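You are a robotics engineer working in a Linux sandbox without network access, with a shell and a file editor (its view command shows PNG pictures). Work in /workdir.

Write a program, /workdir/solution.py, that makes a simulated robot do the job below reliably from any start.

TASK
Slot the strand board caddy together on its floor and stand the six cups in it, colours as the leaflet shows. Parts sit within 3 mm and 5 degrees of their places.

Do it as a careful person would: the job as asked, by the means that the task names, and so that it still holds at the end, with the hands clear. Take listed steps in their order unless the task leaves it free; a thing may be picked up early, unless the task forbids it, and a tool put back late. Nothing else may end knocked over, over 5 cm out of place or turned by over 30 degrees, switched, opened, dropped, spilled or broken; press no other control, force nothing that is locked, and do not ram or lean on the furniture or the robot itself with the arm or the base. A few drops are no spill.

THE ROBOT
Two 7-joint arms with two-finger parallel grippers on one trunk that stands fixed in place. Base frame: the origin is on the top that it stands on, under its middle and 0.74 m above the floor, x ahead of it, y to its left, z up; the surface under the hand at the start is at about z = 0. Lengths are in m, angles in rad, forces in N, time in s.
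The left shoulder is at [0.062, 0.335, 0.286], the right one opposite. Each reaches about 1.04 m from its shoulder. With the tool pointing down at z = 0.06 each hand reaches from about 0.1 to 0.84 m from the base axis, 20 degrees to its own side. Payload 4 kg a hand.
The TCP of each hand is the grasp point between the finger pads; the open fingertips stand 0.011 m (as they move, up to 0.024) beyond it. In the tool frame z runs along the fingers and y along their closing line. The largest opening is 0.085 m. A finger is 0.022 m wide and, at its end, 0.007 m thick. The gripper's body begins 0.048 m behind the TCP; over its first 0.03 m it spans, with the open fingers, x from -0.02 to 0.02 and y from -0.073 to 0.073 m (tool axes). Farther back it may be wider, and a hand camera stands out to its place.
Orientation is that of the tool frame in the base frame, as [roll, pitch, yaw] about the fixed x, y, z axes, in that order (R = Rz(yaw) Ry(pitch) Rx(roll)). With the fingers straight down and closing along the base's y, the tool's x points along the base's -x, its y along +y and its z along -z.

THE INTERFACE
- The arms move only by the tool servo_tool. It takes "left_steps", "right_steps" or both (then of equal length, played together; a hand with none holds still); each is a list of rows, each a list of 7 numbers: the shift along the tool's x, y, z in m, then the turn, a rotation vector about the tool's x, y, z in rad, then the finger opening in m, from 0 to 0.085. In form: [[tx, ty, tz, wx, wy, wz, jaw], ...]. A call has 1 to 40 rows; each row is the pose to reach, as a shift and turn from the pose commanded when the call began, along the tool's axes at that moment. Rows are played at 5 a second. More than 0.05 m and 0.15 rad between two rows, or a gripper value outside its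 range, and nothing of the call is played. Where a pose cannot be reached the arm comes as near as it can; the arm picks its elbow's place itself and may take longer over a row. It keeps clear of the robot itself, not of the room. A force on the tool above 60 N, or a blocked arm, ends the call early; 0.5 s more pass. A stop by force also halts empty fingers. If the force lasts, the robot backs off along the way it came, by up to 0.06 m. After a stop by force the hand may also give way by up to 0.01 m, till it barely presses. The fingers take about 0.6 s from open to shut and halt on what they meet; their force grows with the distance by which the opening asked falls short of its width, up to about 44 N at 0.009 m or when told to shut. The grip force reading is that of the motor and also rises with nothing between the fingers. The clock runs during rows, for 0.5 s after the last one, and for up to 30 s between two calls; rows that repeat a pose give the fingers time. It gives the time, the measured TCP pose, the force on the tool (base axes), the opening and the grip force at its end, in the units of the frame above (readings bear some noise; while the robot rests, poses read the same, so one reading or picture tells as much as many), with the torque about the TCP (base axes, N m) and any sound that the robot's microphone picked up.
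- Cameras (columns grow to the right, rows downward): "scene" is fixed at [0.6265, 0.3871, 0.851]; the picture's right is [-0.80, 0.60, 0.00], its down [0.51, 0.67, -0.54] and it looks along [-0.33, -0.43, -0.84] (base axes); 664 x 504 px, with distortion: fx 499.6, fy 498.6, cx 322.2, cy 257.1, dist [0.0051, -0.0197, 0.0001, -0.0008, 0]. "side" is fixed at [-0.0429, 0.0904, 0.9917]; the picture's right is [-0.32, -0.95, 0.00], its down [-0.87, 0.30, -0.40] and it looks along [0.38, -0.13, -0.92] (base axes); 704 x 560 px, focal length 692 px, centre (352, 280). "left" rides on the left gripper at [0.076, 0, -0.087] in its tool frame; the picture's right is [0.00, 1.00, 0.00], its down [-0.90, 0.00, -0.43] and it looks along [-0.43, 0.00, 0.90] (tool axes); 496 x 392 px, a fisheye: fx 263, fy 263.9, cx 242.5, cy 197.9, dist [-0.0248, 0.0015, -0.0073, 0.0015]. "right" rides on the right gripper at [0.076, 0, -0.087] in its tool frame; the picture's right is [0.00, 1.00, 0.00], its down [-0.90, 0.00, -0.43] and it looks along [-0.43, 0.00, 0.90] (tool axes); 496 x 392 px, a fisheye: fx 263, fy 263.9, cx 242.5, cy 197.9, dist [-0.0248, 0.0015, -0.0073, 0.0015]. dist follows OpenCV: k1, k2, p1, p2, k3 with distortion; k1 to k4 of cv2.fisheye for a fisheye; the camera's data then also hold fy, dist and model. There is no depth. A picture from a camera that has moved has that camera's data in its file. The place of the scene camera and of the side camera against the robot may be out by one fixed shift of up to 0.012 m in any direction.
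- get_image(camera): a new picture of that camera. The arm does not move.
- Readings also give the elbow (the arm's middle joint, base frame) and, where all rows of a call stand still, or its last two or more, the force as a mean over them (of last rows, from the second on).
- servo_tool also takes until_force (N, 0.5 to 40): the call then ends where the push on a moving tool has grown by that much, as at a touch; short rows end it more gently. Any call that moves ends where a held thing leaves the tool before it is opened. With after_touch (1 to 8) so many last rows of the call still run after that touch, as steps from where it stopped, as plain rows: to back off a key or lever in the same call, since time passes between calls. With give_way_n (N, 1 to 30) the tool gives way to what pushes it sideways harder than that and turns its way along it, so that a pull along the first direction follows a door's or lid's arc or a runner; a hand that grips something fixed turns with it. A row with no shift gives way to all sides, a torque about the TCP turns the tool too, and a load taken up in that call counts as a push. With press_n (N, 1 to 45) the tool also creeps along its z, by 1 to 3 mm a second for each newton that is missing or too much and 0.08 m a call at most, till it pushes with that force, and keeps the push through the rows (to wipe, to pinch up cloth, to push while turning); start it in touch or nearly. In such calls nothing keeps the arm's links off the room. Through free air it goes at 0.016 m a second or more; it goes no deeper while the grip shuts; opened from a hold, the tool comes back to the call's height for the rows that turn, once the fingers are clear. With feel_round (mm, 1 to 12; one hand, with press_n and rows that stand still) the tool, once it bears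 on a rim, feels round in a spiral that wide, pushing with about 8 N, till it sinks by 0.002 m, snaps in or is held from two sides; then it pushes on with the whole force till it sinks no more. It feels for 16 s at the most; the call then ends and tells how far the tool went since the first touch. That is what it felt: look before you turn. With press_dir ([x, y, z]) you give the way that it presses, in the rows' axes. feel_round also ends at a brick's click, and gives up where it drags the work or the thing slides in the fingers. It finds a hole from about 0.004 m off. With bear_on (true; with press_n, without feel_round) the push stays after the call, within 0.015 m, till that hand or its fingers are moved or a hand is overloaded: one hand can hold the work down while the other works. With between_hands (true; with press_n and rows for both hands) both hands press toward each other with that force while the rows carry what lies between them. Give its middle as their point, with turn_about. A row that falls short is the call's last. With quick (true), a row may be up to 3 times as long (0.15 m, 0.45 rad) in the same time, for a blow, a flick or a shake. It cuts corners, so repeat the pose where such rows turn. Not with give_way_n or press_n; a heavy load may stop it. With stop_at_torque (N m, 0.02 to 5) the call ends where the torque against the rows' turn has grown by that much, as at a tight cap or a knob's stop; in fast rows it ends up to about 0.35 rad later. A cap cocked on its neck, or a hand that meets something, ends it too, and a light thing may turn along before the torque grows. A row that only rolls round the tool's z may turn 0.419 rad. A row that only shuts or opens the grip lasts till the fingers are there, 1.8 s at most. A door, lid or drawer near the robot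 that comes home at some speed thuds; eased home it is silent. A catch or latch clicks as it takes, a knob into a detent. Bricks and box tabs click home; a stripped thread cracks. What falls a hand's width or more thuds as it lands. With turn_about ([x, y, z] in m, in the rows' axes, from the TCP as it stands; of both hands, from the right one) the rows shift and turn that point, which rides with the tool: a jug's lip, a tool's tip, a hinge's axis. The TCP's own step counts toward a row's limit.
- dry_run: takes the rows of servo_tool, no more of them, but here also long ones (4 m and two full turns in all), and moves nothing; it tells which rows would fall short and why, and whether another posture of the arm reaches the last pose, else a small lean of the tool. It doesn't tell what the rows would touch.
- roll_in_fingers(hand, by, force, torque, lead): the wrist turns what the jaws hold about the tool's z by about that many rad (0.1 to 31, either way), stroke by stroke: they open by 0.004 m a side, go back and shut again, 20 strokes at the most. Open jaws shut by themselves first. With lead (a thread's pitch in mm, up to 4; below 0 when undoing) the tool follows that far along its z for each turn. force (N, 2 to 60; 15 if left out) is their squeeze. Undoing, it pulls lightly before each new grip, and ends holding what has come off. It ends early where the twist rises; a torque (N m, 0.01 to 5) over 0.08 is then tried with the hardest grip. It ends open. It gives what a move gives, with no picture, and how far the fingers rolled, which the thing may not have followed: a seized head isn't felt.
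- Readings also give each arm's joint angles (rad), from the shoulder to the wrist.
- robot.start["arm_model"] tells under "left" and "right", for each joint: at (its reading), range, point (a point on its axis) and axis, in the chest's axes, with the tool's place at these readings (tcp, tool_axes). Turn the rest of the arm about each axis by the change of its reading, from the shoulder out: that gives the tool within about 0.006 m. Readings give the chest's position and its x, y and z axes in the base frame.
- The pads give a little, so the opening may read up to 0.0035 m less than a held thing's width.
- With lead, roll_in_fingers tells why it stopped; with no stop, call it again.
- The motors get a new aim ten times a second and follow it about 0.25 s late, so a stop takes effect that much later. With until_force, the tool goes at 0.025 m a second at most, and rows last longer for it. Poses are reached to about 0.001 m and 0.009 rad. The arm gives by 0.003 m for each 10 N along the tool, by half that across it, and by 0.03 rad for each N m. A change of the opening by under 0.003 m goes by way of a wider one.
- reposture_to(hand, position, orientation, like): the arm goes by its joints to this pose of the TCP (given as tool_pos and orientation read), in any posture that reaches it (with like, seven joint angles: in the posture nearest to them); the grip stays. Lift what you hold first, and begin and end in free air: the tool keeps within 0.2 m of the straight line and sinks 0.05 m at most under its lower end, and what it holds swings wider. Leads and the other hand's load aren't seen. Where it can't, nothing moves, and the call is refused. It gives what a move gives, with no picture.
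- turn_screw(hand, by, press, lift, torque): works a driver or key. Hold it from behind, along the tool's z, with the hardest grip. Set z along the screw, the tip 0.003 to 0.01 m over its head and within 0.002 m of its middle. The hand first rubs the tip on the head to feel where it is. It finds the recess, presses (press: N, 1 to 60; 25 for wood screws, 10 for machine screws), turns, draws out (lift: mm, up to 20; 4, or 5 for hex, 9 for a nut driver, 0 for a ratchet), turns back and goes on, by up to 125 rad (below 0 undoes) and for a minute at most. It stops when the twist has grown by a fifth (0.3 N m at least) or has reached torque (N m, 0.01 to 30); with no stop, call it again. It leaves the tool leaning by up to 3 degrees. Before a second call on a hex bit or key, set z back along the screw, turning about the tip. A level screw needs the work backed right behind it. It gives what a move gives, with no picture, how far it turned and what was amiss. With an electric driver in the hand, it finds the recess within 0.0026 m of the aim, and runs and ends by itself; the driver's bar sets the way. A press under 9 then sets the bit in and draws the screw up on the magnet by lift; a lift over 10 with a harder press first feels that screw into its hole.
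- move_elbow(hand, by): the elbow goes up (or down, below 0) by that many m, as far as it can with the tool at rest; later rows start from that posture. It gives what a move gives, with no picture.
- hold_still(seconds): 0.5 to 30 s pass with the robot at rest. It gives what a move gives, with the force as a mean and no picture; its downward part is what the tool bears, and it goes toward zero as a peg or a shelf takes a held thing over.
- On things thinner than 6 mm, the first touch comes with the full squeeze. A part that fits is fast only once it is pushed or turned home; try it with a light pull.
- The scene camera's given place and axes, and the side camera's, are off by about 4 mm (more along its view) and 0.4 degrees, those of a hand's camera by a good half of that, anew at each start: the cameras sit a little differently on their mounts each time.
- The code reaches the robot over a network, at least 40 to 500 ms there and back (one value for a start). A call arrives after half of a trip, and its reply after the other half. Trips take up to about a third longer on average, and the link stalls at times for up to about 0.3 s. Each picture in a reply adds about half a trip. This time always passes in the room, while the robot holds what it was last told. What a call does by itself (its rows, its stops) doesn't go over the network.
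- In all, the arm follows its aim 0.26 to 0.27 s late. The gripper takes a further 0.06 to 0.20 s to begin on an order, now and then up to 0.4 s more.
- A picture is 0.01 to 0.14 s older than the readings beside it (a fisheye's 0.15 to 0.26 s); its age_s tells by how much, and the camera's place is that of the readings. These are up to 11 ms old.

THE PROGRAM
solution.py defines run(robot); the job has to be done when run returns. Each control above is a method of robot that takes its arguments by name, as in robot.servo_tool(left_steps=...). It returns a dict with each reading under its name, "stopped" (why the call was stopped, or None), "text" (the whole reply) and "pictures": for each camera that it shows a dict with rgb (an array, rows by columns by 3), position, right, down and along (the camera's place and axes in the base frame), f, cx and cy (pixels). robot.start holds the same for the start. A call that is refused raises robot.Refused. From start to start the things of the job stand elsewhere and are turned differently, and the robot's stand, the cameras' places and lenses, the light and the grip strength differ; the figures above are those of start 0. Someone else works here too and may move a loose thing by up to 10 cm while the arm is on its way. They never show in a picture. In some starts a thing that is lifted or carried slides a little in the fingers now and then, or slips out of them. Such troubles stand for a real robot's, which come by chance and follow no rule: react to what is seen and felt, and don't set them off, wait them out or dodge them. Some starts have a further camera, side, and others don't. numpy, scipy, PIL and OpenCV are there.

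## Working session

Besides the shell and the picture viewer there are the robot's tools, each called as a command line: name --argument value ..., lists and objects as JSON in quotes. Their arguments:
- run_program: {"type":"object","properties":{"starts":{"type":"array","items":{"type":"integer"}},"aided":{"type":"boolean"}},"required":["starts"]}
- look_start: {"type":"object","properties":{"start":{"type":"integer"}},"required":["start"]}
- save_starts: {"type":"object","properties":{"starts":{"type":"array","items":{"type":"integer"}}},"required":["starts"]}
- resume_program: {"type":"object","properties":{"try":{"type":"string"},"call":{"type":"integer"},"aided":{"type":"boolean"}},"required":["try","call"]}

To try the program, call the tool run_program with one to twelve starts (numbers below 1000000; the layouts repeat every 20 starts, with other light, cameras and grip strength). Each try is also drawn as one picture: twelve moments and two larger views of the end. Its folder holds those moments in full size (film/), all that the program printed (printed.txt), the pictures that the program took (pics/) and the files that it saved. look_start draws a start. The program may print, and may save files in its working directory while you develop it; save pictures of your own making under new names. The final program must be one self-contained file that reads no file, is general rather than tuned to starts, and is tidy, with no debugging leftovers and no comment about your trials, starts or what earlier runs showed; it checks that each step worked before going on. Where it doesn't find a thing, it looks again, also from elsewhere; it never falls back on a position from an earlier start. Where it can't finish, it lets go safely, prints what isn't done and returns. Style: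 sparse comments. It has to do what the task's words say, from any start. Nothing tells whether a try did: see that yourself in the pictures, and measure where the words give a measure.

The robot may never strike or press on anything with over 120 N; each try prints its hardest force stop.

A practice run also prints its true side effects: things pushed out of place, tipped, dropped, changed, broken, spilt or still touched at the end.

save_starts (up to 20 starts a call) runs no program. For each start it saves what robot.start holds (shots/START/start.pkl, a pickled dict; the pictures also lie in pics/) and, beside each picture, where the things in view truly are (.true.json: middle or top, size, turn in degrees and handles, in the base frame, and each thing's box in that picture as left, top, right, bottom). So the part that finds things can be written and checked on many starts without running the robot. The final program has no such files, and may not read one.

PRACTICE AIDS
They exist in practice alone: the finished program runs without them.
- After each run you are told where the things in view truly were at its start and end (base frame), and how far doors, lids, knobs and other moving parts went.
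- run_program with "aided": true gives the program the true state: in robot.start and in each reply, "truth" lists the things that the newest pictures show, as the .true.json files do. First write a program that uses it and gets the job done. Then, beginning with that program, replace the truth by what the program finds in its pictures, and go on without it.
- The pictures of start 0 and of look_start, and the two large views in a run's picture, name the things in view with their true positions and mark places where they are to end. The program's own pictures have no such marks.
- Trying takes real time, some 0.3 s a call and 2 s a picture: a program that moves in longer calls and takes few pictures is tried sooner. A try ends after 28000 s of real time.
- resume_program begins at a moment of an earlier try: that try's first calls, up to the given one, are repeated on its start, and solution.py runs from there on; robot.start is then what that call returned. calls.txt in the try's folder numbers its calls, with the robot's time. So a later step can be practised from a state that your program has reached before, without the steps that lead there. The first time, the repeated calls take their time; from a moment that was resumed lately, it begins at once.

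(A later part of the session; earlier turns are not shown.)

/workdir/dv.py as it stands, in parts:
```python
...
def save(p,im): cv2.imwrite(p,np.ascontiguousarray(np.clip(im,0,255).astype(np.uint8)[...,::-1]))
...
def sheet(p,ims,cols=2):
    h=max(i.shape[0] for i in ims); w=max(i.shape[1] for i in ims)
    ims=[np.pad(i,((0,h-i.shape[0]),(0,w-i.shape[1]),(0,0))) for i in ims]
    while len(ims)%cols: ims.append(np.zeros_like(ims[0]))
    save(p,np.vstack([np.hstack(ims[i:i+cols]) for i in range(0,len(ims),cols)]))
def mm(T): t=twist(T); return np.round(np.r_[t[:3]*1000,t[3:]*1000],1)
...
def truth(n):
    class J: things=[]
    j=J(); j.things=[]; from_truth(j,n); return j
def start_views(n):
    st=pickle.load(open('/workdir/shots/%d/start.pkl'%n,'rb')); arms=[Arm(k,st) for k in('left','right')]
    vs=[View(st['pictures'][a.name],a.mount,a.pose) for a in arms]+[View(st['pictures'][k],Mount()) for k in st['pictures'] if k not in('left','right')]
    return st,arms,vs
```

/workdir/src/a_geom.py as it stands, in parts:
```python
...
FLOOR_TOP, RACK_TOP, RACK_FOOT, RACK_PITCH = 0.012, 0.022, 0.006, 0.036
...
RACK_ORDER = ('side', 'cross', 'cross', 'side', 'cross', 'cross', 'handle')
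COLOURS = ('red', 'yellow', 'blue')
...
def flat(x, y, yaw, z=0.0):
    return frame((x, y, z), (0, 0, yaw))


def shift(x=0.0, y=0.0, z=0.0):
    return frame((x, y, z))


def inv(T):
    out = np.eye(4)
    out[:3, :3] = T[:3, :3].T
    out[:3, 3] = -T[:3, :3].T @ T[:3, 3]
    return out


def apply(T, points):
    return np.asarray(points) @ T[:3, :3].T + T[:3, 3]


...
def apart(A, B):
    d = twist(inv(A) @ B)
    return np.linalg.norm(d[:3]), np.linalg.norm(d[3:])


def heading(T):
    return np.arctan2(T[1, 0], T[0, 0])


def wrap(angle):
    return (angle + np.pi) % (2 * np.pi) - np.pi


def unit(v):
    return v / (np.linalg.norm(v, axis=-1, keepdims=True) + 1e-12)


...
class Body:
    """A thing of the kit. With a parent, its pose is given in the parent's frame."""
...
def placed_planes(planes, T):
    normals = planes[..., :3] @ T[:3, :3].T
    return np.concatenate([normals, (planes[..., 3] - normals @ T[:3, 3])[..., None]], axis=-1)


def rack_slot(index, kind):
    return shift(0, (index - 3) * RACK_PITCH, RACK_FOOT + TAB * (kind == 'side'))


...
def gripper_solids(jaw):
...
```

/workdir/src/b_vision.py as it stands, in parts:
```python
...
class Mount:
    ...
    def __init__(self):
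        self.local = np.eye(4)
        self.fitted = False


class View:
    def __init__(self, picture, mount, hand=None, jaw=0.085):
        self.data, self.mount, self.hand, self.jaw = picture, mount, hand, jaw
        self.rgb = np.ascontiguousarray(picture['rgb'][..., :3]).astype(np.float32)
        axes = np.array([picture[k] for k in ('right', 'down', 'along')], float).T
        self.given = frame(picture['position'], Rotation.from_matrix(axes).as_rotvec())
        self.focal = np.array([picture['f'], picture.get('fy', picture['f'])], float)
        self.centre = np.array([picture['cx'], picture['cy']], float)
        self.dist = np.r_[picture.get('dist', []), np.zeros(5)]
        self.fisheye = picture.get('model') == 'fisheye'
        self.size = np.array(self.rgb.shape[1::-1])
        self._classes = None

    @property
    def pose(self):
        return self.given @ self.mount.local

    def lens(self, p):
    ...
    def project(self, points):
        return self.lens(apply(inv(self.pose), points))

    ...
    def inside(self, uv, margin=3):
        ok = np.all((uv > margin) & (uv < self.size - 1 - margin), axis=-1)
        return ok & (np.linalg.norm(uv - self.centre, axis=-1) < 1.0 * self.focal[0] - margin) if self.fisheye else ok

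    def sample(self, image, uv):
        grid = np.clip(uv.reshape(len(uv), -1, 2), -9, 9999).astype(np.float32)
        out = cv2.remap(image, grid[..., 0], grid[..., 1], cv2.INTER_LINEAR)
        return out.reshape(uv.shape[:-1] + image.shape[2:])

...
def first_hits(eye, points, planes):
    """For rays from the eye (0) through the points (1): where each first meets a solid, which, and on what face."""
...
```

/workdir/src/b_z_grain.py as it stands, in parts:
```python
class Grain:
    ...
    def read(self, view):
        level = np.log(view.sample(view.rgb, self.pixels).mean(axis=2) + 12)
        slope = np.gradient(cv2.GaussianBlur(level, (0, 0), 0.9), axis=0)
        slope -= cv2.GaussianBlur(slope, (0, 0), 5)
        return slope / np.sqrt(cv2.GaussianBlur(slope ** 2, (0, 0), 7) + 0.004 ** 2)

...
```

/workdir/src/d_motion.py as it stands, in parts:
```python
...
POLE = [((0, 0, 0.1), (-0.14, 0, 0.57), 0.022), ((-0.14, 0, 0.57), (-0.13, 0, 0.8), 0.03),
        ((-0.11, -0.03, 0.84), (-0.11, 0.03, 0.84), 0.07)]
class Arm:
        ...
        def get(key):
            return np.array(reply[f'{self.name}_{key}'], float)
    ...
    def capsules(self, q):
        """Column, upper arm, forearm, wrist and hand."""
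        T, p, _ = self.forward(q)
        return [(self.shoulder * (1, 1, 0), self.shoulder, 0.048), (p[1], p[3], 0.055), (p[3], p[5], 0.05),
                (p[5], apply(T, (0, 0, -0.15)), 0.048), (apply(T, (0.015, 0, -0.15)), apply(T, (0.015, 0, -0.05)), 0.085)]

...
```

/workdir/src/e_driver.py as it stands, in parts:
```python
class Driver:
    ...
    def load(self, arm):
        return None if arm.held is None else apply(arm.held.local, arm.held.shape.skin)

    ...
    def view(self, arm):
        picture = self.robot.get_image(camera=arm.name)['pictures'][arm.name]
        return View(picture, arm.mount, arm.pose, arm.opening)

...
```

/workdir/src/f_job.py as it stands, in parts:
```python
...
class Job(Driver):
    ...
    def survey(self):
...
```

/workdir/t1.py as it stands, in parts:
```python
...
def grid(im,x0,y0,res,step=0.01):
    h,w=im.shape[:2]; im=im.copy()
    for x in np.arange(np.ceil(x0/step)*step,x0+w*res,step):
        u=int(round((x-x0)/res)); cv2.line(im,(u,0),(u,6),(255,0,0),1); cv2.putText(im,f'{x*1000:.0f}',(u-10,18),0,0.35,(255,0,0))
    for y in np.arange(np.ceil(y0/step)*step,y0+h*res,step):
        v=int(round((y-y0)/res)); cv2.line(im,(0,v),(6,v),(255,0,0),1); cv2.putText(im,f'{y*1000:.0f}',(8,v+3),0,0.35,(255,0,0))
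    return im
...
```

View /workdir/v/a.png

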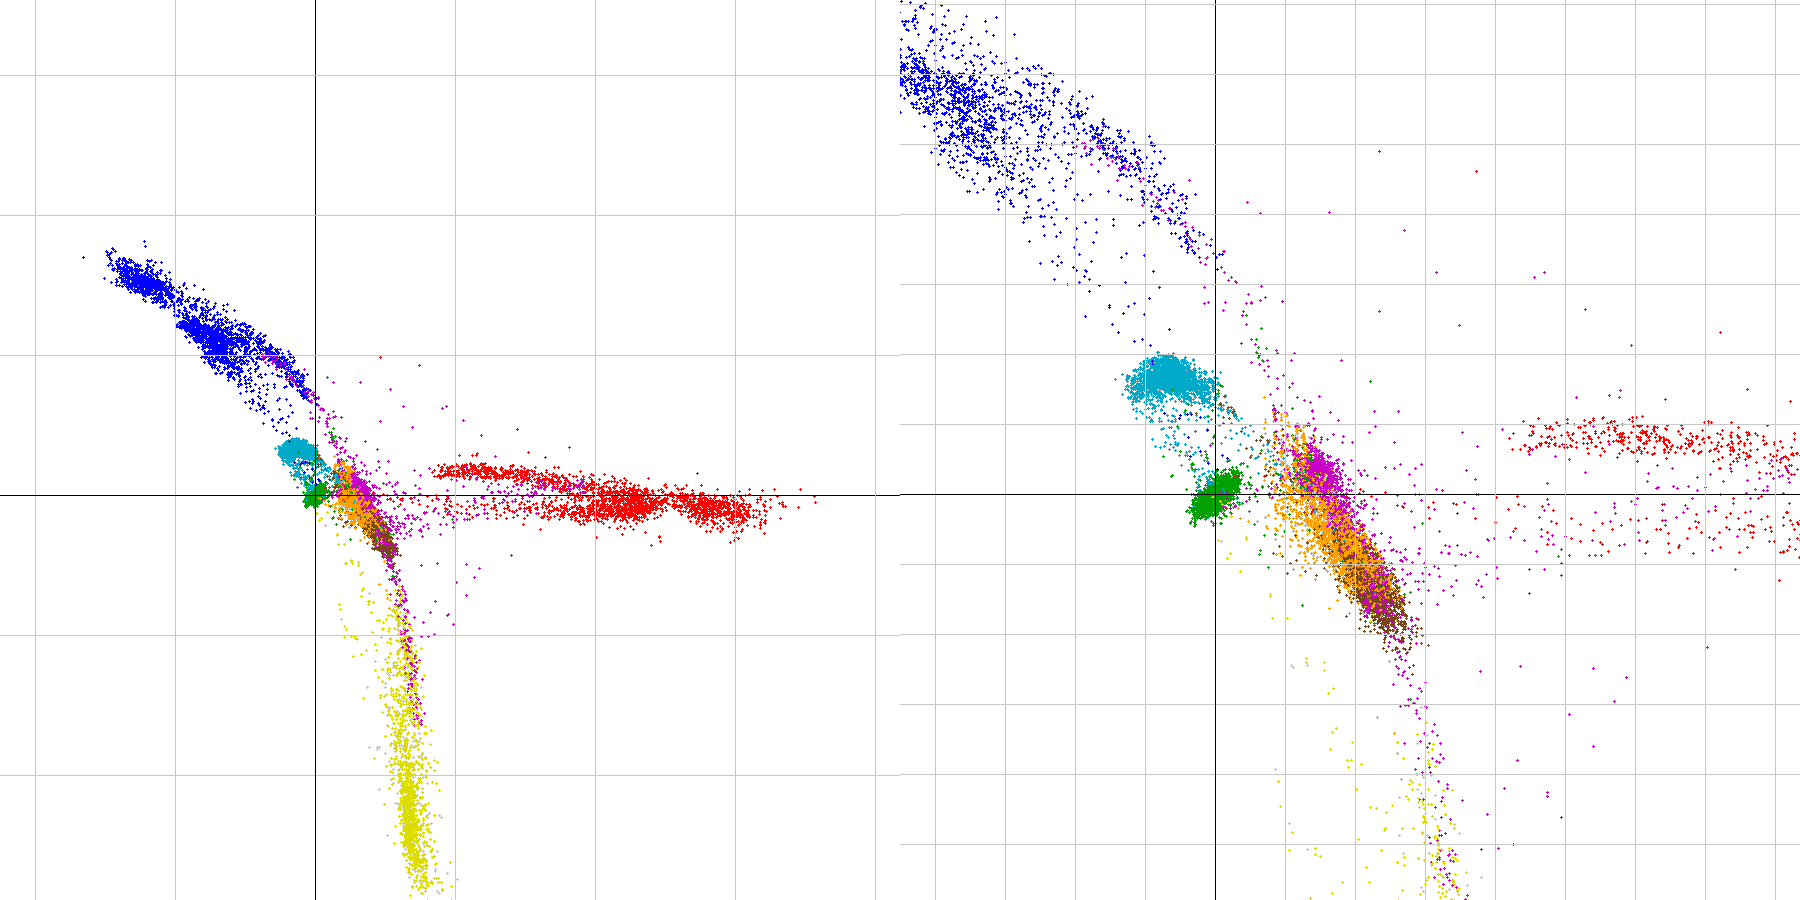

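```bash
cd /workdir; python3 - <<'EOF'
import re
s=open('src/b_vision.py').read()
s=s.replace("""        self.local = np.eye(4)
        self.fitted = False
""","""        self.local = np.eye(4)
        self.fitted, self.tint = False, None
""")
s=s.replace("""    def __init__(self, picture, mount, hand=None, jaw=0.085):
        self.data, self.mount, self.hand, self.jaw = picture, mount, hand, jaw
""","""    def __init__(self, picture, mount, hand=None, jaw=0.085, links=()):
        self.data, self.mount, self.hand, self.jaw, self.links = picture, mount, hand, jaw, links
""")
s=s.replace("        self._classes = None\n","        self.labels = None\n")
open('src/b_vision.py','w').write(s)
EOF
cat > src/c_find.py <<'EOF'


# ---------------------------------------------------------------- finding things

LABELS = ('unseen', 'table', 'rack', 'wood', 'white', 'red', 'yellow', 'blue', 'other')
CELL = 0.004
GRID_X, GRID_Y = np.arange(-0.15, 0.95, CELL), np.arange(-0.95, 0.85, CELL)
GRID = np.stack(np.meshgrid(GRID_X, GRID_Y), axis=-1)


def robot_mask(view):
    mask = np.zeros(view.rgb.shape[:2], np.uint8)
    back = inv(view.pose)
    for a, b, radius in view.links:
        for p in apply(back, np.linspace(a, b, 16)):
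            span = np.linalg.norm(p)
            if span > radius + 0.02 and p[2] > 0.3 * span:
                stretch = 1.1 if view.fisheye else (span / p[2]) ** 1.5
                size = view.focal[0] * stretch * np.tan(np.arcsin((radius + 0.01) / span))
                cv2.circle(mask, np.int32(view.lens(p)).tolist(), int(size), 1, -1)
    if view.hand is not None:
        solids = gripper_solids(view.jaw)
        for corners in solids[:2] + solids[5:]:
            p = apply(back @ view.hand, np.vstack([corners, (corners + np.roll(corners, 1, axis=0)) / 2]))
            cv2.fillConvexPoly(mask, cv2.convexHull(np.int32(view.lens(p))), 1)
    pixels = np.stack(np.meshgrid(*map(np.arange, view.size)), axis=-1)
    return (cv2.dilate(mask, np.ones((9, 9))) > 0) | ~view.inside(pixels, 1)


def label(view):
    """Each pixel's index in LABELS; colours are judged against the table's."""
    if view.labels is None:
        smooth = cv2.GaussianBlur(view.rgb, (0, 0), 0.8)
        level = np.log(smooth + 8)
        tint = level[..., ::2] - level[..., 1:2]
        unseen = robot_mask(view) | (smooth.max(axis=2) < 14)
        if view.mount.tint is None:
            uv = view.project(np.array(list(itertools.product(np.arange(0.05, 0.65, 0.01), np.arange(-0.55, 0.45, 0.01), [0]))))
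            seen = view.sample(tint, uv[view.inside(uv)])
            green = np.minimum(-seen[:, 0], 0.03 - seen[:, 1])
            view.mount.tint = np.median(seen[green > np.quantile(green, 0.75)], axis=0)
            for _ in range(6):
                view.mount.tint = seen[np.argsort(np.linalg.norm(seen - view.mount.tint, axis=1))[:len(seen) // 4]].mean(axis=0)
        a, b = np.moveaxis(tint - view.mount.tint, -1, 0)
        table = np.hypot(a, b) < 0.06
        pale = (a > 0.05) & (a < 0.33) & (b > -0.33) & (b < 0.13)
        bright = smooth[..., 0] > min(1.25 * np.median(np.r_[smooth[..., 0][table & ~unseen], 120]), 235)
        view.labels = np.select(
            [unseen, table, np.hypot(a + 0.06, b - 0.165) < 0.095, pale & (a - b > 0.17), pale & bright,
             (a > 0.4) & (b > 0.1 - 0.25 * a), (b < -0.33) & (a < 0.5), (b > 0.26) & (a < 0.08)], range(8), 8).astype(np.uint8)
    return view.labels


def labels_at(view, points):
    u, v = np.moveaxis(np.clip(np.rint(view.project(points)), 0, view.size - 1).astype(int), -1, 0)
    return label(view)[v, u]


def worth(rest=-1.0, **values):
    return np.array([0] + [values.get(name, rest) for name in LABELS[1:]], np.float32)


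LOOKS_LIKE = {'wood': worth(-0.2, wood=1, white=0.8, table=-1), 'rack': worth(-0.6, rack=1, wood=0.3, white=0.2),
              'paper': worth(0.2, white=1, table=-1, rack=-1, other=-0.2),
              **{c: worth(-0.6, table=-1, **{c: 1}) for c in COLOURS}}


class Survey:
    """Views laid over one another on level planes above the table."""

    def __init__(self, views):
        self.views, self.planes = views, {}

    def plane(self, z):
        if z not in self.planes:
            points = np.dstack([GRID, np.full(GRID.shape[:2], z)])
            self.planes[z] = np.array([labels_at(view, points) for view in self.views])
        return self.planes[z]

    def evidence(self, z, values):
        return values[self.plane(z)].sum(axis=0) / ((self.plane(z) > 0).sum(axis=0) + 0.3).astype(np.float32)

    def bare(self):
        return self.evidence(0.0, worth(-0.25, table=1)) > 0.1

    def guesses(self, body, levels, yaws, allowed, count):
        """Likely places of a thing that keeps its height and lean: (score, pose), the best first."""
        rest = flat(*-body.pose[:2, 3], 0) @ body.pose
        reach = int((np.linalg.norm(apply(rest, body.shape.corners)[:, :2], axis=1).max() + 0.03) / CELL)
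        cells = np.stack(np.meshgrid(*[CELL * np.arange(-reach, reach + 1)] * 2), axis=-1)
        maps = [self.evidence(z, LOOKS_LIKE[body.colour]) for z in levels]
        around = self.evidence(levels[0], worth(0, table=1) - np.maximum(LOOKS_LIKE[body.colour], 0))
        best, best_yaw = np.full(GRID.shape[:2], -9, np.float32), np.zeros(GRID.shape[:2])
        for yaw in yaws:
            planes = placed_planes(body.shape.planes, flat(0, 0, yaw) @ rest)
            gaps = [(np.einsum('xyc,skc->xysk', cells, planes[..., :2]) + planes[..., 2] * z + planes[..., 3]).max(axis=3).min(axis=2)
                    for z in levels]
            parts = [(image, gap < 0.001, 0.6 / len(levels)) for image, gap in zip(maps, gaps)]
            parts.append((around, (gaps[0] > 0.006) & (gaps[0] < 0.026), 0.4))
            score = sum(cv2.filter2D(image, -1, (share * part / part.sum()).astype(np.float32)) for image, part, share in parts)
            best_yaw[score > best], best = yaw, np.maximum(best, score)
        best[~allowed] = -9
        found = []
        for _ in range(count):
            at = np.unravel_index(best.argmax(), best.shape)
            found.append((best[at], flat(*GRID[at], best_yaw[at]) @ rest))
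            best[np.linalg.norm(GRID - GRID[at], axis=-1) < 0.7 * CELL * reach] = -9
        return found
EOF
cat >> dv.py <<'EOF'
def all_views(run,n):
    st,arms,vs=start_views(n)
    links=[c for a in arms for c in a.capsules(a.joints)]+POLE
    for v in vs: v.links=links
    if run:
        for d in pickle.load(open('/workdir/runs/%s/survey.pkl'%run,'rb'))[2:]:
            a=[a for a in arms if a.name==d['name']][0]; vs.append(View(d['pic'],a.mount,d['hand'],d['jaw'],[a.capsules(a.joints)[0] for a in arms]+POLE))
    return vs
PAL=np.array([(0,0,0),(0,150,0),(0,190,220),(190,130,60),(255,255,255),(255,0,0),(255,255,0),(0,0,255),(110,110,110)],np.uint8)
EOF
cat > t18.py <<'EOF'
from dv import *
vs=all_views('009_start15',15); ims=[cv2.resize(PAL[label(v)],(496,392),interpolation=cv2.INTER_NEAREST) for v in vs]
sheet('v/a.png',ims,4)
EOF
python3 t18.py
```

```text
(no output)
```

View /workdir/v/a.png

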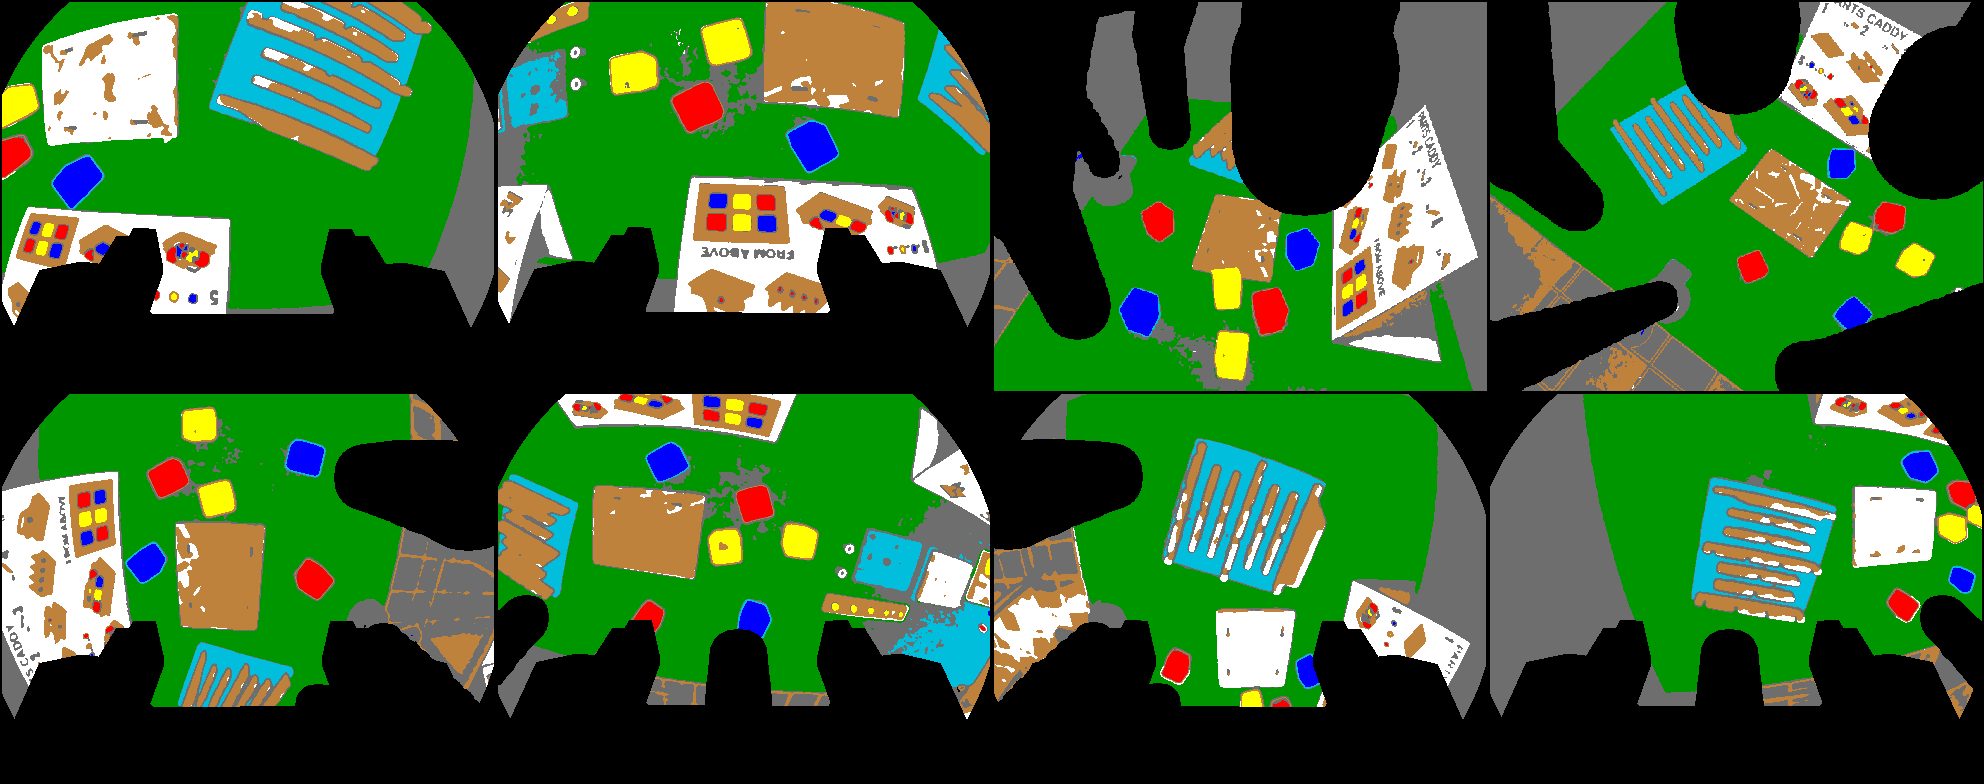

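```bash
cd /workdir; python3 - <<'EOF'
s=open('src/c_find.py').read()
s=s.replace("""CELL = 0.004
GRID_X, GRID_Y = np.arange(-0.15, 0.95, CELL), np.arange(-0.95, 0.85, CELL)
GRID = np.stack(np.meshgrid(GRID_X, GRID_Y), axis=-1)
""","""CELL = 0.004
""")
s=s.replace("table = np.hypot(a, b) < 0.06","table = np.hypot(a + 0.01, b - 0.01) < 0.085")
s=s.replace("np.hypot(a + 0.06, b - 0.165) < 0.095","np.hypot(a + 0.06, b - 0.17) < 0.09")
s=s[:s.index("LOOKS_LIKE = ")]+'''LOOKS_LIKE = {'wood': worth(-0.2, wood=1, white=0.8, table=-1), 'rack': worth(-0.6, rack=1, wood=0, white=0),
              'paper': worth(0, white=1, table=-1, rack=-1, other=-0.3),
              **{c: worth(-0.6, table=-1, **{c: 1}) for c in COLOURS}}


def likeness(views, bodies, scene):
    """The share of the things' expected pixels that have their colour, and the share of them that is in sight."""
    corners = np.vstack([apply(b.pose, b.shape.corners) for b in bodies])
    middle = (corners.min(axis=0) + corners.max(axis=0)) / 2
    marks = np.linspace(-1, 1, 50) * np.linalg.norm(corners - middle, axis=1).max()
    everything = bodies + [b for b in scene if b not in bodies]
    planes = np.concatenate([placed_planes(b.shape.planes, b.pose) for b in everything])
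    owner = np.concatenate([[i] * len(b.shape.planes) for i, b in enumerate(everything)])
    fits = np.array([LOOKS_LIKE[b.colour] > 0.5 for b in bodies])
    good = seen = sight = 0
    for view in views:
        eye = view.pose[:3, 3]
        points = middle + np.stack(np.meshgrid(marks, marks), axis=-1).reshape(-1, 2) @ np.linalg.svd([middle - eye])[2][1:]
        points = points[np.isfinite(first_hits(eye, points, planes[owner < len(bodies)])[0])]
        labels = labels_at(view, points)
        first = owner[first_hits(eye, points, planes)[1]]
        use = (first < len(bodies)) & (labels > 0)
        good, seen = good + fits[first[use], labels[use]].sum(), seen + use.sum()
        sight = max(sight, use.sum() / max(len(use), 1))
    return good / max(seen, 1), sight


class Chart:
    """Views laid over one another on level planes above a part of the table."""

    def __init__(self, views, low=(-0.15, -0.95), high=(0.95, 0.85)):
        self.views, self.planes = views, {}
        self.grid = np.stack(np.meshgrid(*(np.arange(a, b, CELL) for a, b in zip(low, high))), axis=-1)

    def evidence(self, z, values):
        if z not in self.planes:
            points = np.dstack([self.grid, np.full(self.grid.shape[:2], z)])
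            self.planes[z] = np.array([labels_at(view, points) for view in self.views])
        return values[self.planes[z]].sum(axis=0) / ((self.planes[z] > 0).sum(axis=0) + 0.3).astype(np.float32)

    def bare(self):
        return self.evidence(0.0, worth(-0.25, table=1)) > 0.1

    def guesses(self, body, levels, yaws, count, allowed=None):
        """Likely places of a thing that keeps its height and lean: (score, pose), the best first."""
        rest = shift(*-body.pose[:2, 3]) @ body.pose
        size = np.linalg.norm(apply(rest, body.shape.corners)[:, :2], axis=1).max()
        reach = int((size + 0.03) / CELL)
        cells = np.stack(np.meshgrid(*[CELL * np.arange(-reach, reach + 1)] * 2), axis=-1)
        values = LOOKS_LIKE[body.colour]
        maps = [self.evidence(z, values) for z in levels] + [self.evidence(levels[0], worth(0, table=1) - (values > 0.5))]
        planes = placed_planes(body.shape.planes, rest)
        gaps = [(np.einsum('xyc,skc->xysk', cells, planes[..., :2]) + planes[..., 2] * z + planes[..., 3]).max(axis=3).min(axis=2)
                for z in levels]
        parts = [(gap < 0.001) & (gap > -0.008 if body.kind == 'leaflet' else True) for gap in gaps]
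        parts.append((gaps[0] > 0.006) & (gaps[0] < 0.026))
        shares = [0.6 / len(levels)] * len(levels) + [0.4]
        parts = [np.float32(share * part / part.sum()) for share, part in zip(shares, parts)]
        best, best_yaw = np.full(self.grid.shape[:2], -9, np.float32), np.zeros(self.grid.shape[:2])
        for yaw in yaws:
            turn = cv2.getRotationMatrix2D((reach, reach), -np.degrees(yaw), 1)
            score = sum(cv2.filter2D(image, -1, cv2.warpAffine(part, turn, part.shape), borderType=cv2.BORDER_CONSTANT)
                        for image, part in zip(maps, parts))
            best_yaw[score > best], best = yaw, np.maximum(best, score)
        if allowed is not None:
            best[~allowed] = -9
        found = []
        for _ in range(count):
            at = np.unravel_index(best.argmax(), best.shape)
            found.append((best[at], flat(*self.grid[at], best_yaw[at]) @ rest))
            best[np.linalg.norm(self.grid - self.grid[at], axis=-1) < 1.2 * size] = -9
        return found
'''
open('src/c_find.py','w').write(s)
EOF
cat > t19.py <<'EOF'
from dv import *
def err(T,b,sym):
    d=inv(b.pose)@T; return '(%.0f %.0f %.0f)'%(d[0,3]*1000,d[1,3]*1000,np.degrees(wrap(heading(d)*sym)/sym))
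for run,n in [('009_start7',7),('009_start8',8),('009_start15',15)]+[(None,int(k)) for k in sys.argv[1:]]:
    t=time.time(); vs=all_views(run,n); j=truth(n); ch=Chart(vs); print('==',n)
    g=ch.guesses(Body('floor',shift(z=FLOOR_TOP)),[0.011],np.radians(range(0,180,3)),3); print(' floor',err(g[0][1],j.floor,2),np.round([s for s,_ in g],2),np.round(likeness(vs,[Body('floor',g[0][1])],[]),2))
    g=ch.guesses(Body('rack',np.eye(4),colour='rack'),[0.021],np.radians(range(0,90,2)),3); 
    r=Body('rack',None,colour='rack'); fam=[r]+[Body(k,rack_slot(i,k),r) for i,k in enumerate(RACK_ORDER)]; L=[]
    for q in range(4): r.local=g[0][1]@flat(0,0,q*np.pi/2); L.append(likeness(vs,fam,[])[0])
    print(' rack',err(g[0][1]@flat(0,0,np.argmax(L)*np.pi/2),j.rack,1),np.round([s for s,_ in g],2),np.round(L,2))
    for c in COLOURS:
        g=ch.guesses(Body('cup',np.eye(4),colour=c),[0.058,0.03,0.005],np.radians(range(0,90,6)),4)
        print(' ',c,[err(T,min([b for b in j.cups if b.colour==c],key=lambda b:apart(b.pose,T)[0]),4) for _,T in g[:2]],np.round([s for s,_ in g],2),np.round([likeness(vs,[Body('cup',T,colour=c)],[])[0] for _,T in g],2))
    g=ch.guesses(Body('leaflet',np.eye(4),colour='paper'),[0.008,0.06,0.14,0.24],np.radians(range(-120,-59,2)),3)
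    lf=[b for b in j.things if b.kind=='leaflet']
    print(' leaflet',[(err(T,lf[0],1) if lf else mm(T)) for _,T in g],np.round([s for s,_ in g],2),'%.1fs'%(time.time()-t))
    if run: save('v/bare%d.png'%n,ch.bare()[::-1,:,None]*np.ones(3)*255)
sheet('v/a.png',[cv2.imread('v/bare%d.png'%n) for n in (7,8,15)],3)
EOF
python3 t19.py 2>&1 | cut -c1-200
```

```text
== 7
 floor (-1 -1 -1) [0.85 0.45 0.36] [0.97 1.  ]
 rack (-1 -4 -0) [0.44 0.22 0.14] [0.37 0.62 0.37 0.65]
  red ['(-2 -2 0)', '(3 -2 -8)'] [0.73 0.66 0.18 0.17] [0.83 0.84 0.   0.  ]
  yellow ['(-1 -3 1)', '(1 4 -1)'] [0.72 0.72 0.19 0.18] [0.9  0.91 0.41 0.  ]
  blue ['(0 4 8)', '(2 1 -3)'] [0.73 0.71 0.18 0.17] [0.91 0.92 0.   0.  ]
 leaflet ['(2 -45 1)', '(750 -34 -1)', '(324 74 29)'] [0.36 0.2  0.11] 19.8s
== 8
 floor (0 -0 1) [0.86 0.47 0.37] [0.96 1.  ]
 rack (5 -2 -1) [0.49 0.24 0.14] [0.39 0.67 0.4  0.7 ]
  red ['(-1 -2 5)', '(-5 2 -1)'] [0.74 0.71 0.17 0.16] [0.84 0.88 0.   0.  ]
  yellow ['(2 -1 -7)', '(-1 -0 7)'] [0.73 0.64 0.17 0.16] [0.9  0.89 0.   0.  ]
  blue ['(-2 2 5)', '(-2 -1 -7)'] [0.71 0.64 0.17 0.16] [0.89 0.9  0.   0.  ]
 leaflet ['(-2 -10 -1)', '(819 -17 -3)', '(720 -608 -19)'] [0.4  0.27 0.12] 19.7s
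== 15
 floor (-0 0 1) [0.84 0.41 0.39] [0.96 1.  ]
 rack (2 5 -1) [0.42 0.23 0.19] [0.64 0.43 0.68 0.42]
  red ['(-2 -1 -6)', '(1 -2 2)'] [0.72 0.7  0.18 0.16] [0.87 0.87 0.   0.  ]
  yellow ['(-1 -1 -2)', '(1 -1 -14)'] [0.76 0.7  0.18 0.16] [0.88 0.89 0.   0.  ]
  blue ['(-2 1 10)', '(-3 -1 -9)'] [0.74 0.72 0.18 0.15] [0.89 0.89 0.   0.  ]
 leaflet ['(1 -50 0)', '(727 20 2)', '(639 -311 4)'] [0.37 0.25 0.14] 19.2s
```

View /workdir/v/a.png

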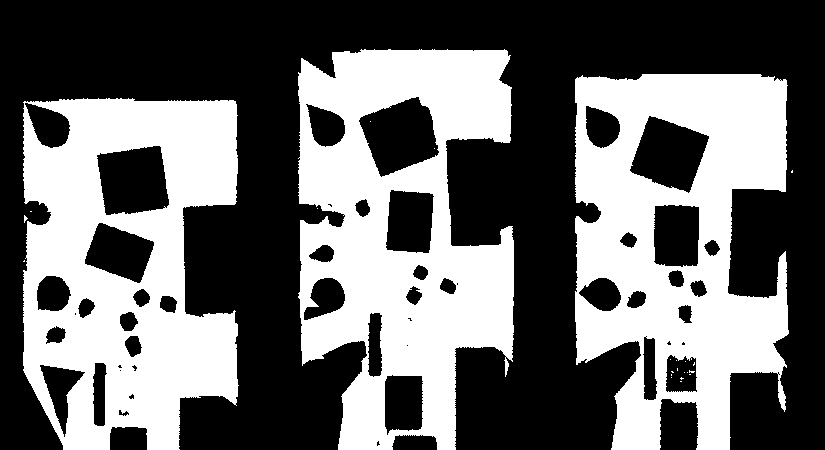

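```bash
cd /workdir; python3 - <<'EOF'
s=open('src/c_find.py').read()
s=s.replace("'paper': worth(0, white=1, table=-1, rack=-1, other=-0.3)","'paper': worth(0.45, white=1, table=-1, rack=-1, other=0)")
s=s.replace("        parts = [(gap < 0.001) & (gap > -0.008 if body.kind == 'leaflet' else True) for gap in gaps]\n        parts.append((gaps[0] > 0.006) & (gaps[0] < 0.026))\n","        parts = [gap < 0.001 for gap in gaps] + [(gaps[0] > 0.006) & (gaps[0] < 0.026)]\n")
open('src/c_find.py','w').write(s)
EOF
cat > t20.py <<'EOF'
from dv import *
def err(T,b,sym):
    d=inv(b.pose)@T; return '(%.0f %.0f %.0f)'%(d[0,3]*1000,d[1,3]*1000,np.degrees(wrap(heading(d)*sym)/sym))
ims=[]
for run,n in [('009_start7',7),('009_start8',8),('009_start15',15)]:
    t=time.time(); vs=all_views(run,n); j=truth(n); ch=Chart(vs); print('==',n)
    g=ch.guesses(Body('rack',np.eye(4),colour='rack'),[0.021],np.radians(range(0,90,2)),3); 
    r=Body('rack',None,colour='rack'); fam=[r]+[Body(k,rack_slot(i,k),r) for i,k in enumerate(RACK_ORDER)]; L=[]
    for q in range(4): r.local=g[0][1]@flat(0,0,q*np.pi/2); L.append(likeness(vs,fam[-1:],fam)[0])
    print(' rack',err(g[0][1]@flat(0,0,np.argmax(L)*np.pi/2),j.rack,1),np.round([s for s,_ in g],2),np.round(L,2))
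    g=ch.guesses(Body('leaflet',np.eye(4),colour='paper'),[0.002,0.08],np.radians(range(-120,-59,2)),3)
    lf=[b for b in j.things if b.kind=='leaflet']
    print(' leaflet',[(err(T,lf[0],1) if lf else mm(T)) for _,T in g],np.round([s for s,_ in g],2),[np.round(likeness(vs,[Body('leaflet',T,colour='paper')],[]),2) for _,T in g],'%.1fs'%(time.time()-t))
    u,w=np.meshgrid(np.arange(-0.22,0.22,0.001),np.arange(0.17,-0.01,-0.001)); P=apply(lf[0].pose,np.dstack([u,w*0.193/0.328,w*0.265/0.328]))
    for v in (vs[1],vs[2],vs[4]): ims.append(v.sample(v.rgb,v.project(P)))
sheet('v/a.png',ims,3)
EOF
python3 t20.py 2>&1 | cut -c1-250
```

```text
== 7
 rack (-1 -4 -0) [0.44 0.22 0.14] [0.09 0.49 0.18 0.8 ]
 leaflet ['(2 3 1)', '(701 -65 -13)', '(313 150 19)'] [0.48 0.26 0.24] [array([0.53, 0.97]), array([0.58, 0.38]), array([0.38, 0.68])] 6.3s
== 8
 rack (5 -2 -1) [0.49 0.24 0.14] [0.1  0.47 0.23 0.87]
 leaflet ['(-1 2 -1)', '(791 -15 -3)', '(193 -280 -3)'] [0.54 0.38 0.27] [array([0.52, 0.77]), array([0.47, 0.42]), array([0.17, 1.  ])] 6.4s
== 15
 rack (2 5 -1) [0.42 0.23 0.19] [0.57 0.26 0.79 0.17]
 leaflet ['(3 3 0)', '(683 22 6)', '(-97 -325 2)'] [0.5  0.36 0.28] [array([0.54, 0.94]), array([0.51, 0.48]), array([0.13, 0.96])] 6.6s
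```

View /workdir/v/a.png

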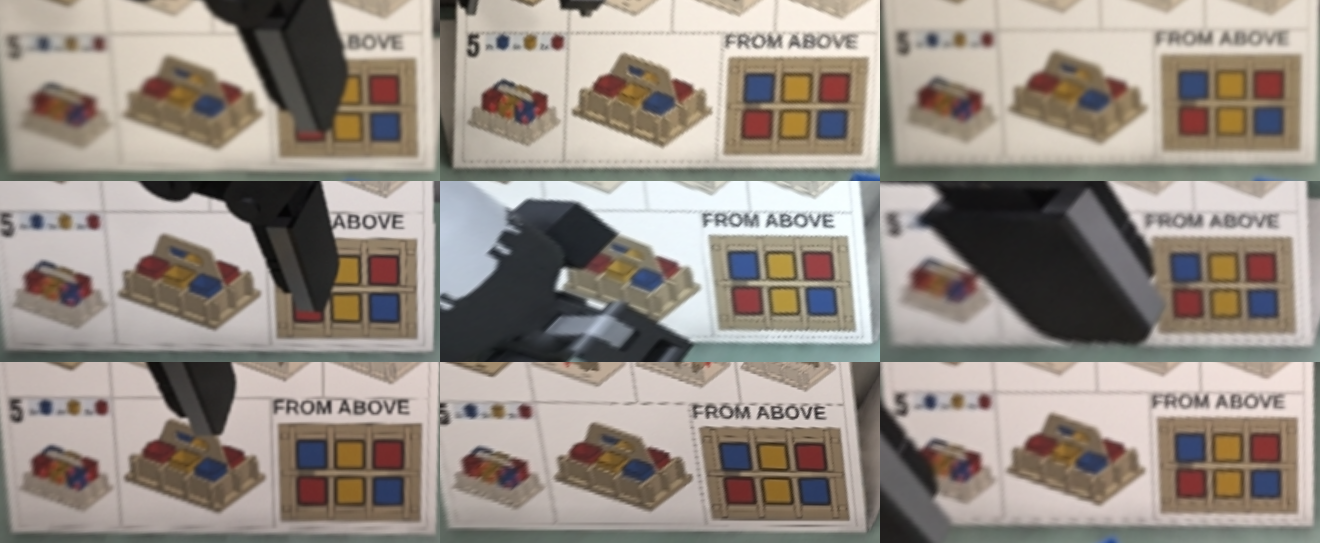

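```bash
cd /workdir; python3 -c "
from dv import *
sheet('v/a.png',[cv2.imread('runs/009_start8/fit%03d.jpg'%i)[:640,:,::-1] for i in (59,60)],2)"
```

```text
(no output)
```

View /workdir/v/a.png

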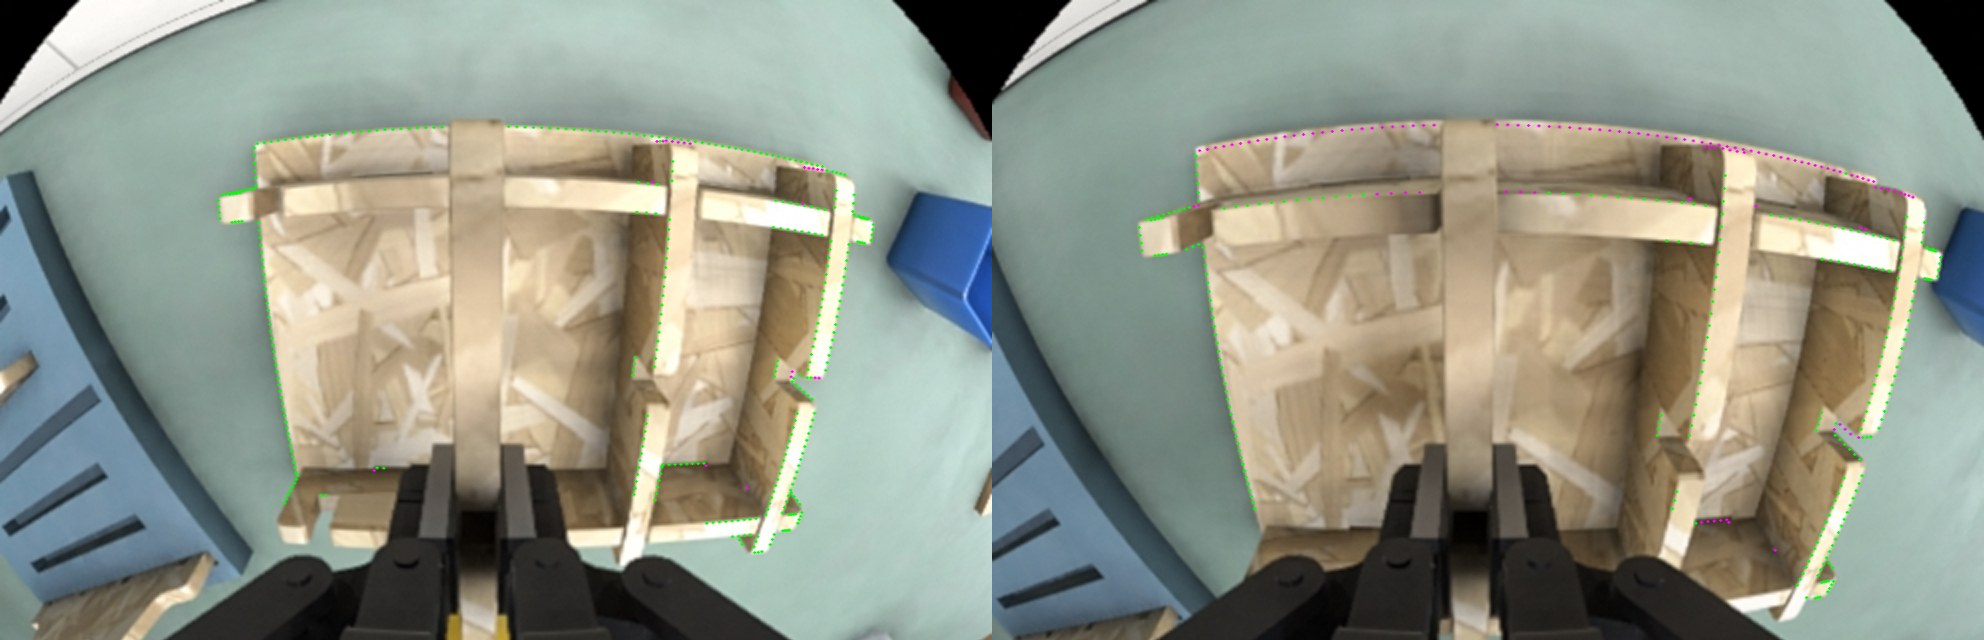

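```bash
cd /workdir; cat >> src/c_find.py <<'EOF'


def read_pattern(views, leaflet):
    """The colours in the leaflet's picture from above: two rows of three squares, 37 mm apart."""
    across, up = np.meshgrid(np.arange(-0.23, 0.23, 0.002), np.arange(0.33, -0.02, -0.002))
    face = apply(leaflet.pose, np.dstack([across, up * 0.589, up * 0.808]))
    readings = []
    for view in views:
        labels = labels_at(view, face)
        shares = np.array([cv2.blur(np.float32(labels == LABELS.index(c)), (7, 7)) for c in COLOURS])
        squares = np.array([np.roll(shares, (-18 * row, -int(18.5 * column)), axis=(1, 2)) for row in (0, 1) for column in (0, 1, 2)])
        between = np.roll(shares.sum(axis=0), (-9, -9), axis=(0, 1)) + np.roll(shares.sum(axis=0), (-9, -28), axis=(0, 1))
        score = squares.max(axis=1).min(axis=0) - between / 2
        row, column = np.unravel_index(score.argmax(), score.shape)
        reading = tuple(COLOURS[i] for i in squares[:, :, row, column].argmax(axis=1))
        if score.max() > 0.5 and sorted(reading) == sorted(2 * COLOURS):
            readings.append(reading)
    return max(readings, key=readings.count, default=None)


LEVELS = {'floor': [0.011], 'rack': [0.021], 'cup': [0.058, 0.03, 0.005], 'leaflet': [0.002, 0.08]}
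SYMMETRY = {'floor': np.pi, 'rack': np.pi / 2, 'cup': np.pi / 2}


def standing_guesses(chart, body, count):
    step = 0.1 if body.kind == 'cup' else 0.04
    yaws = np.arange(-0.5, 0.5, 0.035) if body.kind == 'leaflet' else np.arange(-0.5, 0.5, step / SYMMETRY[body.kind]) * SYMMETRY[body.kind]
    return chart.guesses(body, LEVELS[body.kind], yaws, count)


class Findings:
    """The kit and its surroundings as the first views show them."""

    def __init__(self, views):
        chart = Chart(views)
        self.missing, self.leaflets, self.cups, self.pattern = [], [], [], None
        self.floor = Body('floor', shift(z=FLOOR_TOP))
        self.rack = Body('rack', np.eye(4), colour='rack')
        self.boards = [Body(kind, rack_slot(i, kind), self.rack) for i, kind in enumerate(RACK_ORDER)]
        for body, least in ((self.floor, 0.6), (self.rack, 0.3)):
            score, body.local = standing_guesses(chart, body, 1)[0]
            self.missing += [str(body)] * int(score < least)
        turns = [self.rack.local @ flat(0, 0, k * np.pi / 2) for k in range(4)]
        self.rack.local = max(turns, key=lambda T: likeness(views, [Body('handle', T @ self.boards[-1].local)], [])[0])
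        for colour in COLOURS:
            for score, T in standing_guesses(chart, Body('cup', np.eye(4), colour=colour), 2):
                self.cups.append(Body('cup', T, colour=colour))
                self.missing += [f'{colour} cup'] * int(score < 0.42 or likeness(views, self.cups[-1:], [])[0] < 0.55)
        for score, T in standing_guesses(chart, Body('leaflet', flat(0, 0, -np.pi / 2), colour='paper'), 3):
            leaflet = Body('leaflet', T, colour='paper')
            if score > 0.2 and likeness(views, [leaflet], [])[0] > 0.42 and all(apart(T, b.pose)[0] > 0.4 for b in self.leaflets):
                self.leaflets.append(leaflet)
                self.pattern = self.pattern or read_pattern(views, leaflet)
        self.missing += ['colour pattern'] * (self.pattern is None)
        bare = chart.bare()
        self.table = np.array([chart.grid[0, bare.sum(axis=0) > 25, 0].max(), chart.grid[bare.sum(axis=1) > 50, 0, 1].max()]) - 0.015
        for body in [self.floor, self.rack] + self.cups:
            corners = apply(body.pose, body.shape.corners)[:, :2]
            outline = corners + 0.015 * unit(corners - body.pose[:2, 3])
            bare = cv2.fillConvexPoly(np.uint8(bare), cv2.convexHull(np.int32((outline - chart.grid[0, 0]) / CELL)), 1)
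        self.corner, self.elbow_room = chart.grid[0, 0], CELL * cv2.distanceTransform(bare, cv2.DIST_L2, 5)

    def bare_round(self, x, y):
        """How far the table is bare round a point, the kit's own parts aside."""
        column, row = np.int32((np.array([x, y]) - self.corner) / CELL)
        return self.elbow_room[row, column]
EOF
cat > t21.py <<'EOF'
from dv import *
def err(T,b,sym):
    d=inv(b.pose)@T; return np.hypot(*d[:2,3])*1000,abs(np.degrees(wrap(heading(d)*sym)/sym))
for run,n in [('009_start7',7),('009_start8',8),('009_start15',15)]+[(None,int(k)) for k in sys.argv[1:]]:
    t=time.time(); vs=all_views(run,n); j=truth(n); f=Findings(vs)
    ce=np.array([min(err(c.pose,b,4) for b in j.cups if b.colour==c.colour) for c in f.cups])
    print(n,'floor %.0f %.0f'%err(f.floor.pose,j.floor,2),'rack %.0f %.0f'%err(f.rack.pose,j.rack,1),'cups',ce.max(axis=0).round(),'leaf',[mm(b.pose)[[0,1,5]].round().tolist() for b in f.leaflets],''.join(c[0] for c in f.pattern or []),f.table.round(2),f.missing,'%.0fs'%(time.time()-t))
EOF
python3 t21.py 0 1 2 3 4 5 6 9 10 14 2>&1 | cut -c1-250
```

```text
7 floor 1 1 rack 4 0 cups [ 4. 11.] leaf [[586.0, -194.0, -1546.0], [530.0, -894.0, -1756.0]] byrryb [0.78 0.44] [] 19s
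8 floor 0 0 rack 5 0 cups [6. 8.] leaf [[542.0, 74.0, -1511.0], [566.0, -738.0, -1546.0]] byrryb [0.79 0.63] [] 19s
15 floor 0 1 rack 5 1 cups [ 4. 13.] leaf [[570.0, -122.0, -1616.0], [566.0, -806.0, -1511.0]] byrryb [0.78 0.54] [] 22s
0 floor 3 0 rack 3 0 cups [4. 8.] leaf [[578.0, -50.0, -1546.0], [530.0, -762.0, -1791.0]] byrryb [0.78 0.57] [] 20s
1 floor 2 1 rack 5 0 cups [ 7. 25.] leaf [[518.0, -78.0, -1581.0], [558.0, -830.0, -1091.0]] byrryb [0.75 0.62] [] 17s
2 floor 1 0 rack 7 0 cups [ 8. 18.] leaf [[502.0, -82.0, -1581.0], [530.0, -898.0, -1476.0]] byrryb [0.73 0.49] [] 17s
3 floor 2 0 rack 2 1 cups [6. 9.] leaf [[578.0, -238.0, -1546.0]] byrryb [0.8  0.43] [] 17s
4 floor 1 0 rack 14 0 cups [ 9. 16.] leaf [[570.0, -194.0, -1546.0], [546.0, -950.0, -1091.0]] byrryb [0.79 0.45] [] 17s
5 floor 3 1 rack 10 0 cups [ 5. 15.] leaf [[530.0, -22.0, -1441.0], [574.0, -762.0, -1091.0]] byrryb [0.79 0.63] [] 17s
6 floor 17 1 rack 9 0 cups [11. 26.] leaf [[466.0, -102.0, -1546.0], [474.0, -850.0, -1546.0]] byrryb [0.69 0.5 ] [] 18s
9 floor 3 2 rack 10 0 cups [14. 23.] leaf [[470.0, -738.0, -1581.0], [474.0, 10.0, -1581.0]] byrryb [0.69 0.63] ['blue cup'] 20s
10 floor 2 0 rack 4 1 cups [ 5. 44.] leaf [[570.0, -38.0, -1546.0]] byrryb [0.78 0.53] [] 25s
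14 floor 3 1 rack 3 180 cups [10. 15.] leaf [[582.0, 258.0, -1546.0], [566.0, -446.0, -1581.0]] byrryb [0.79 0.83] [] 21s
```

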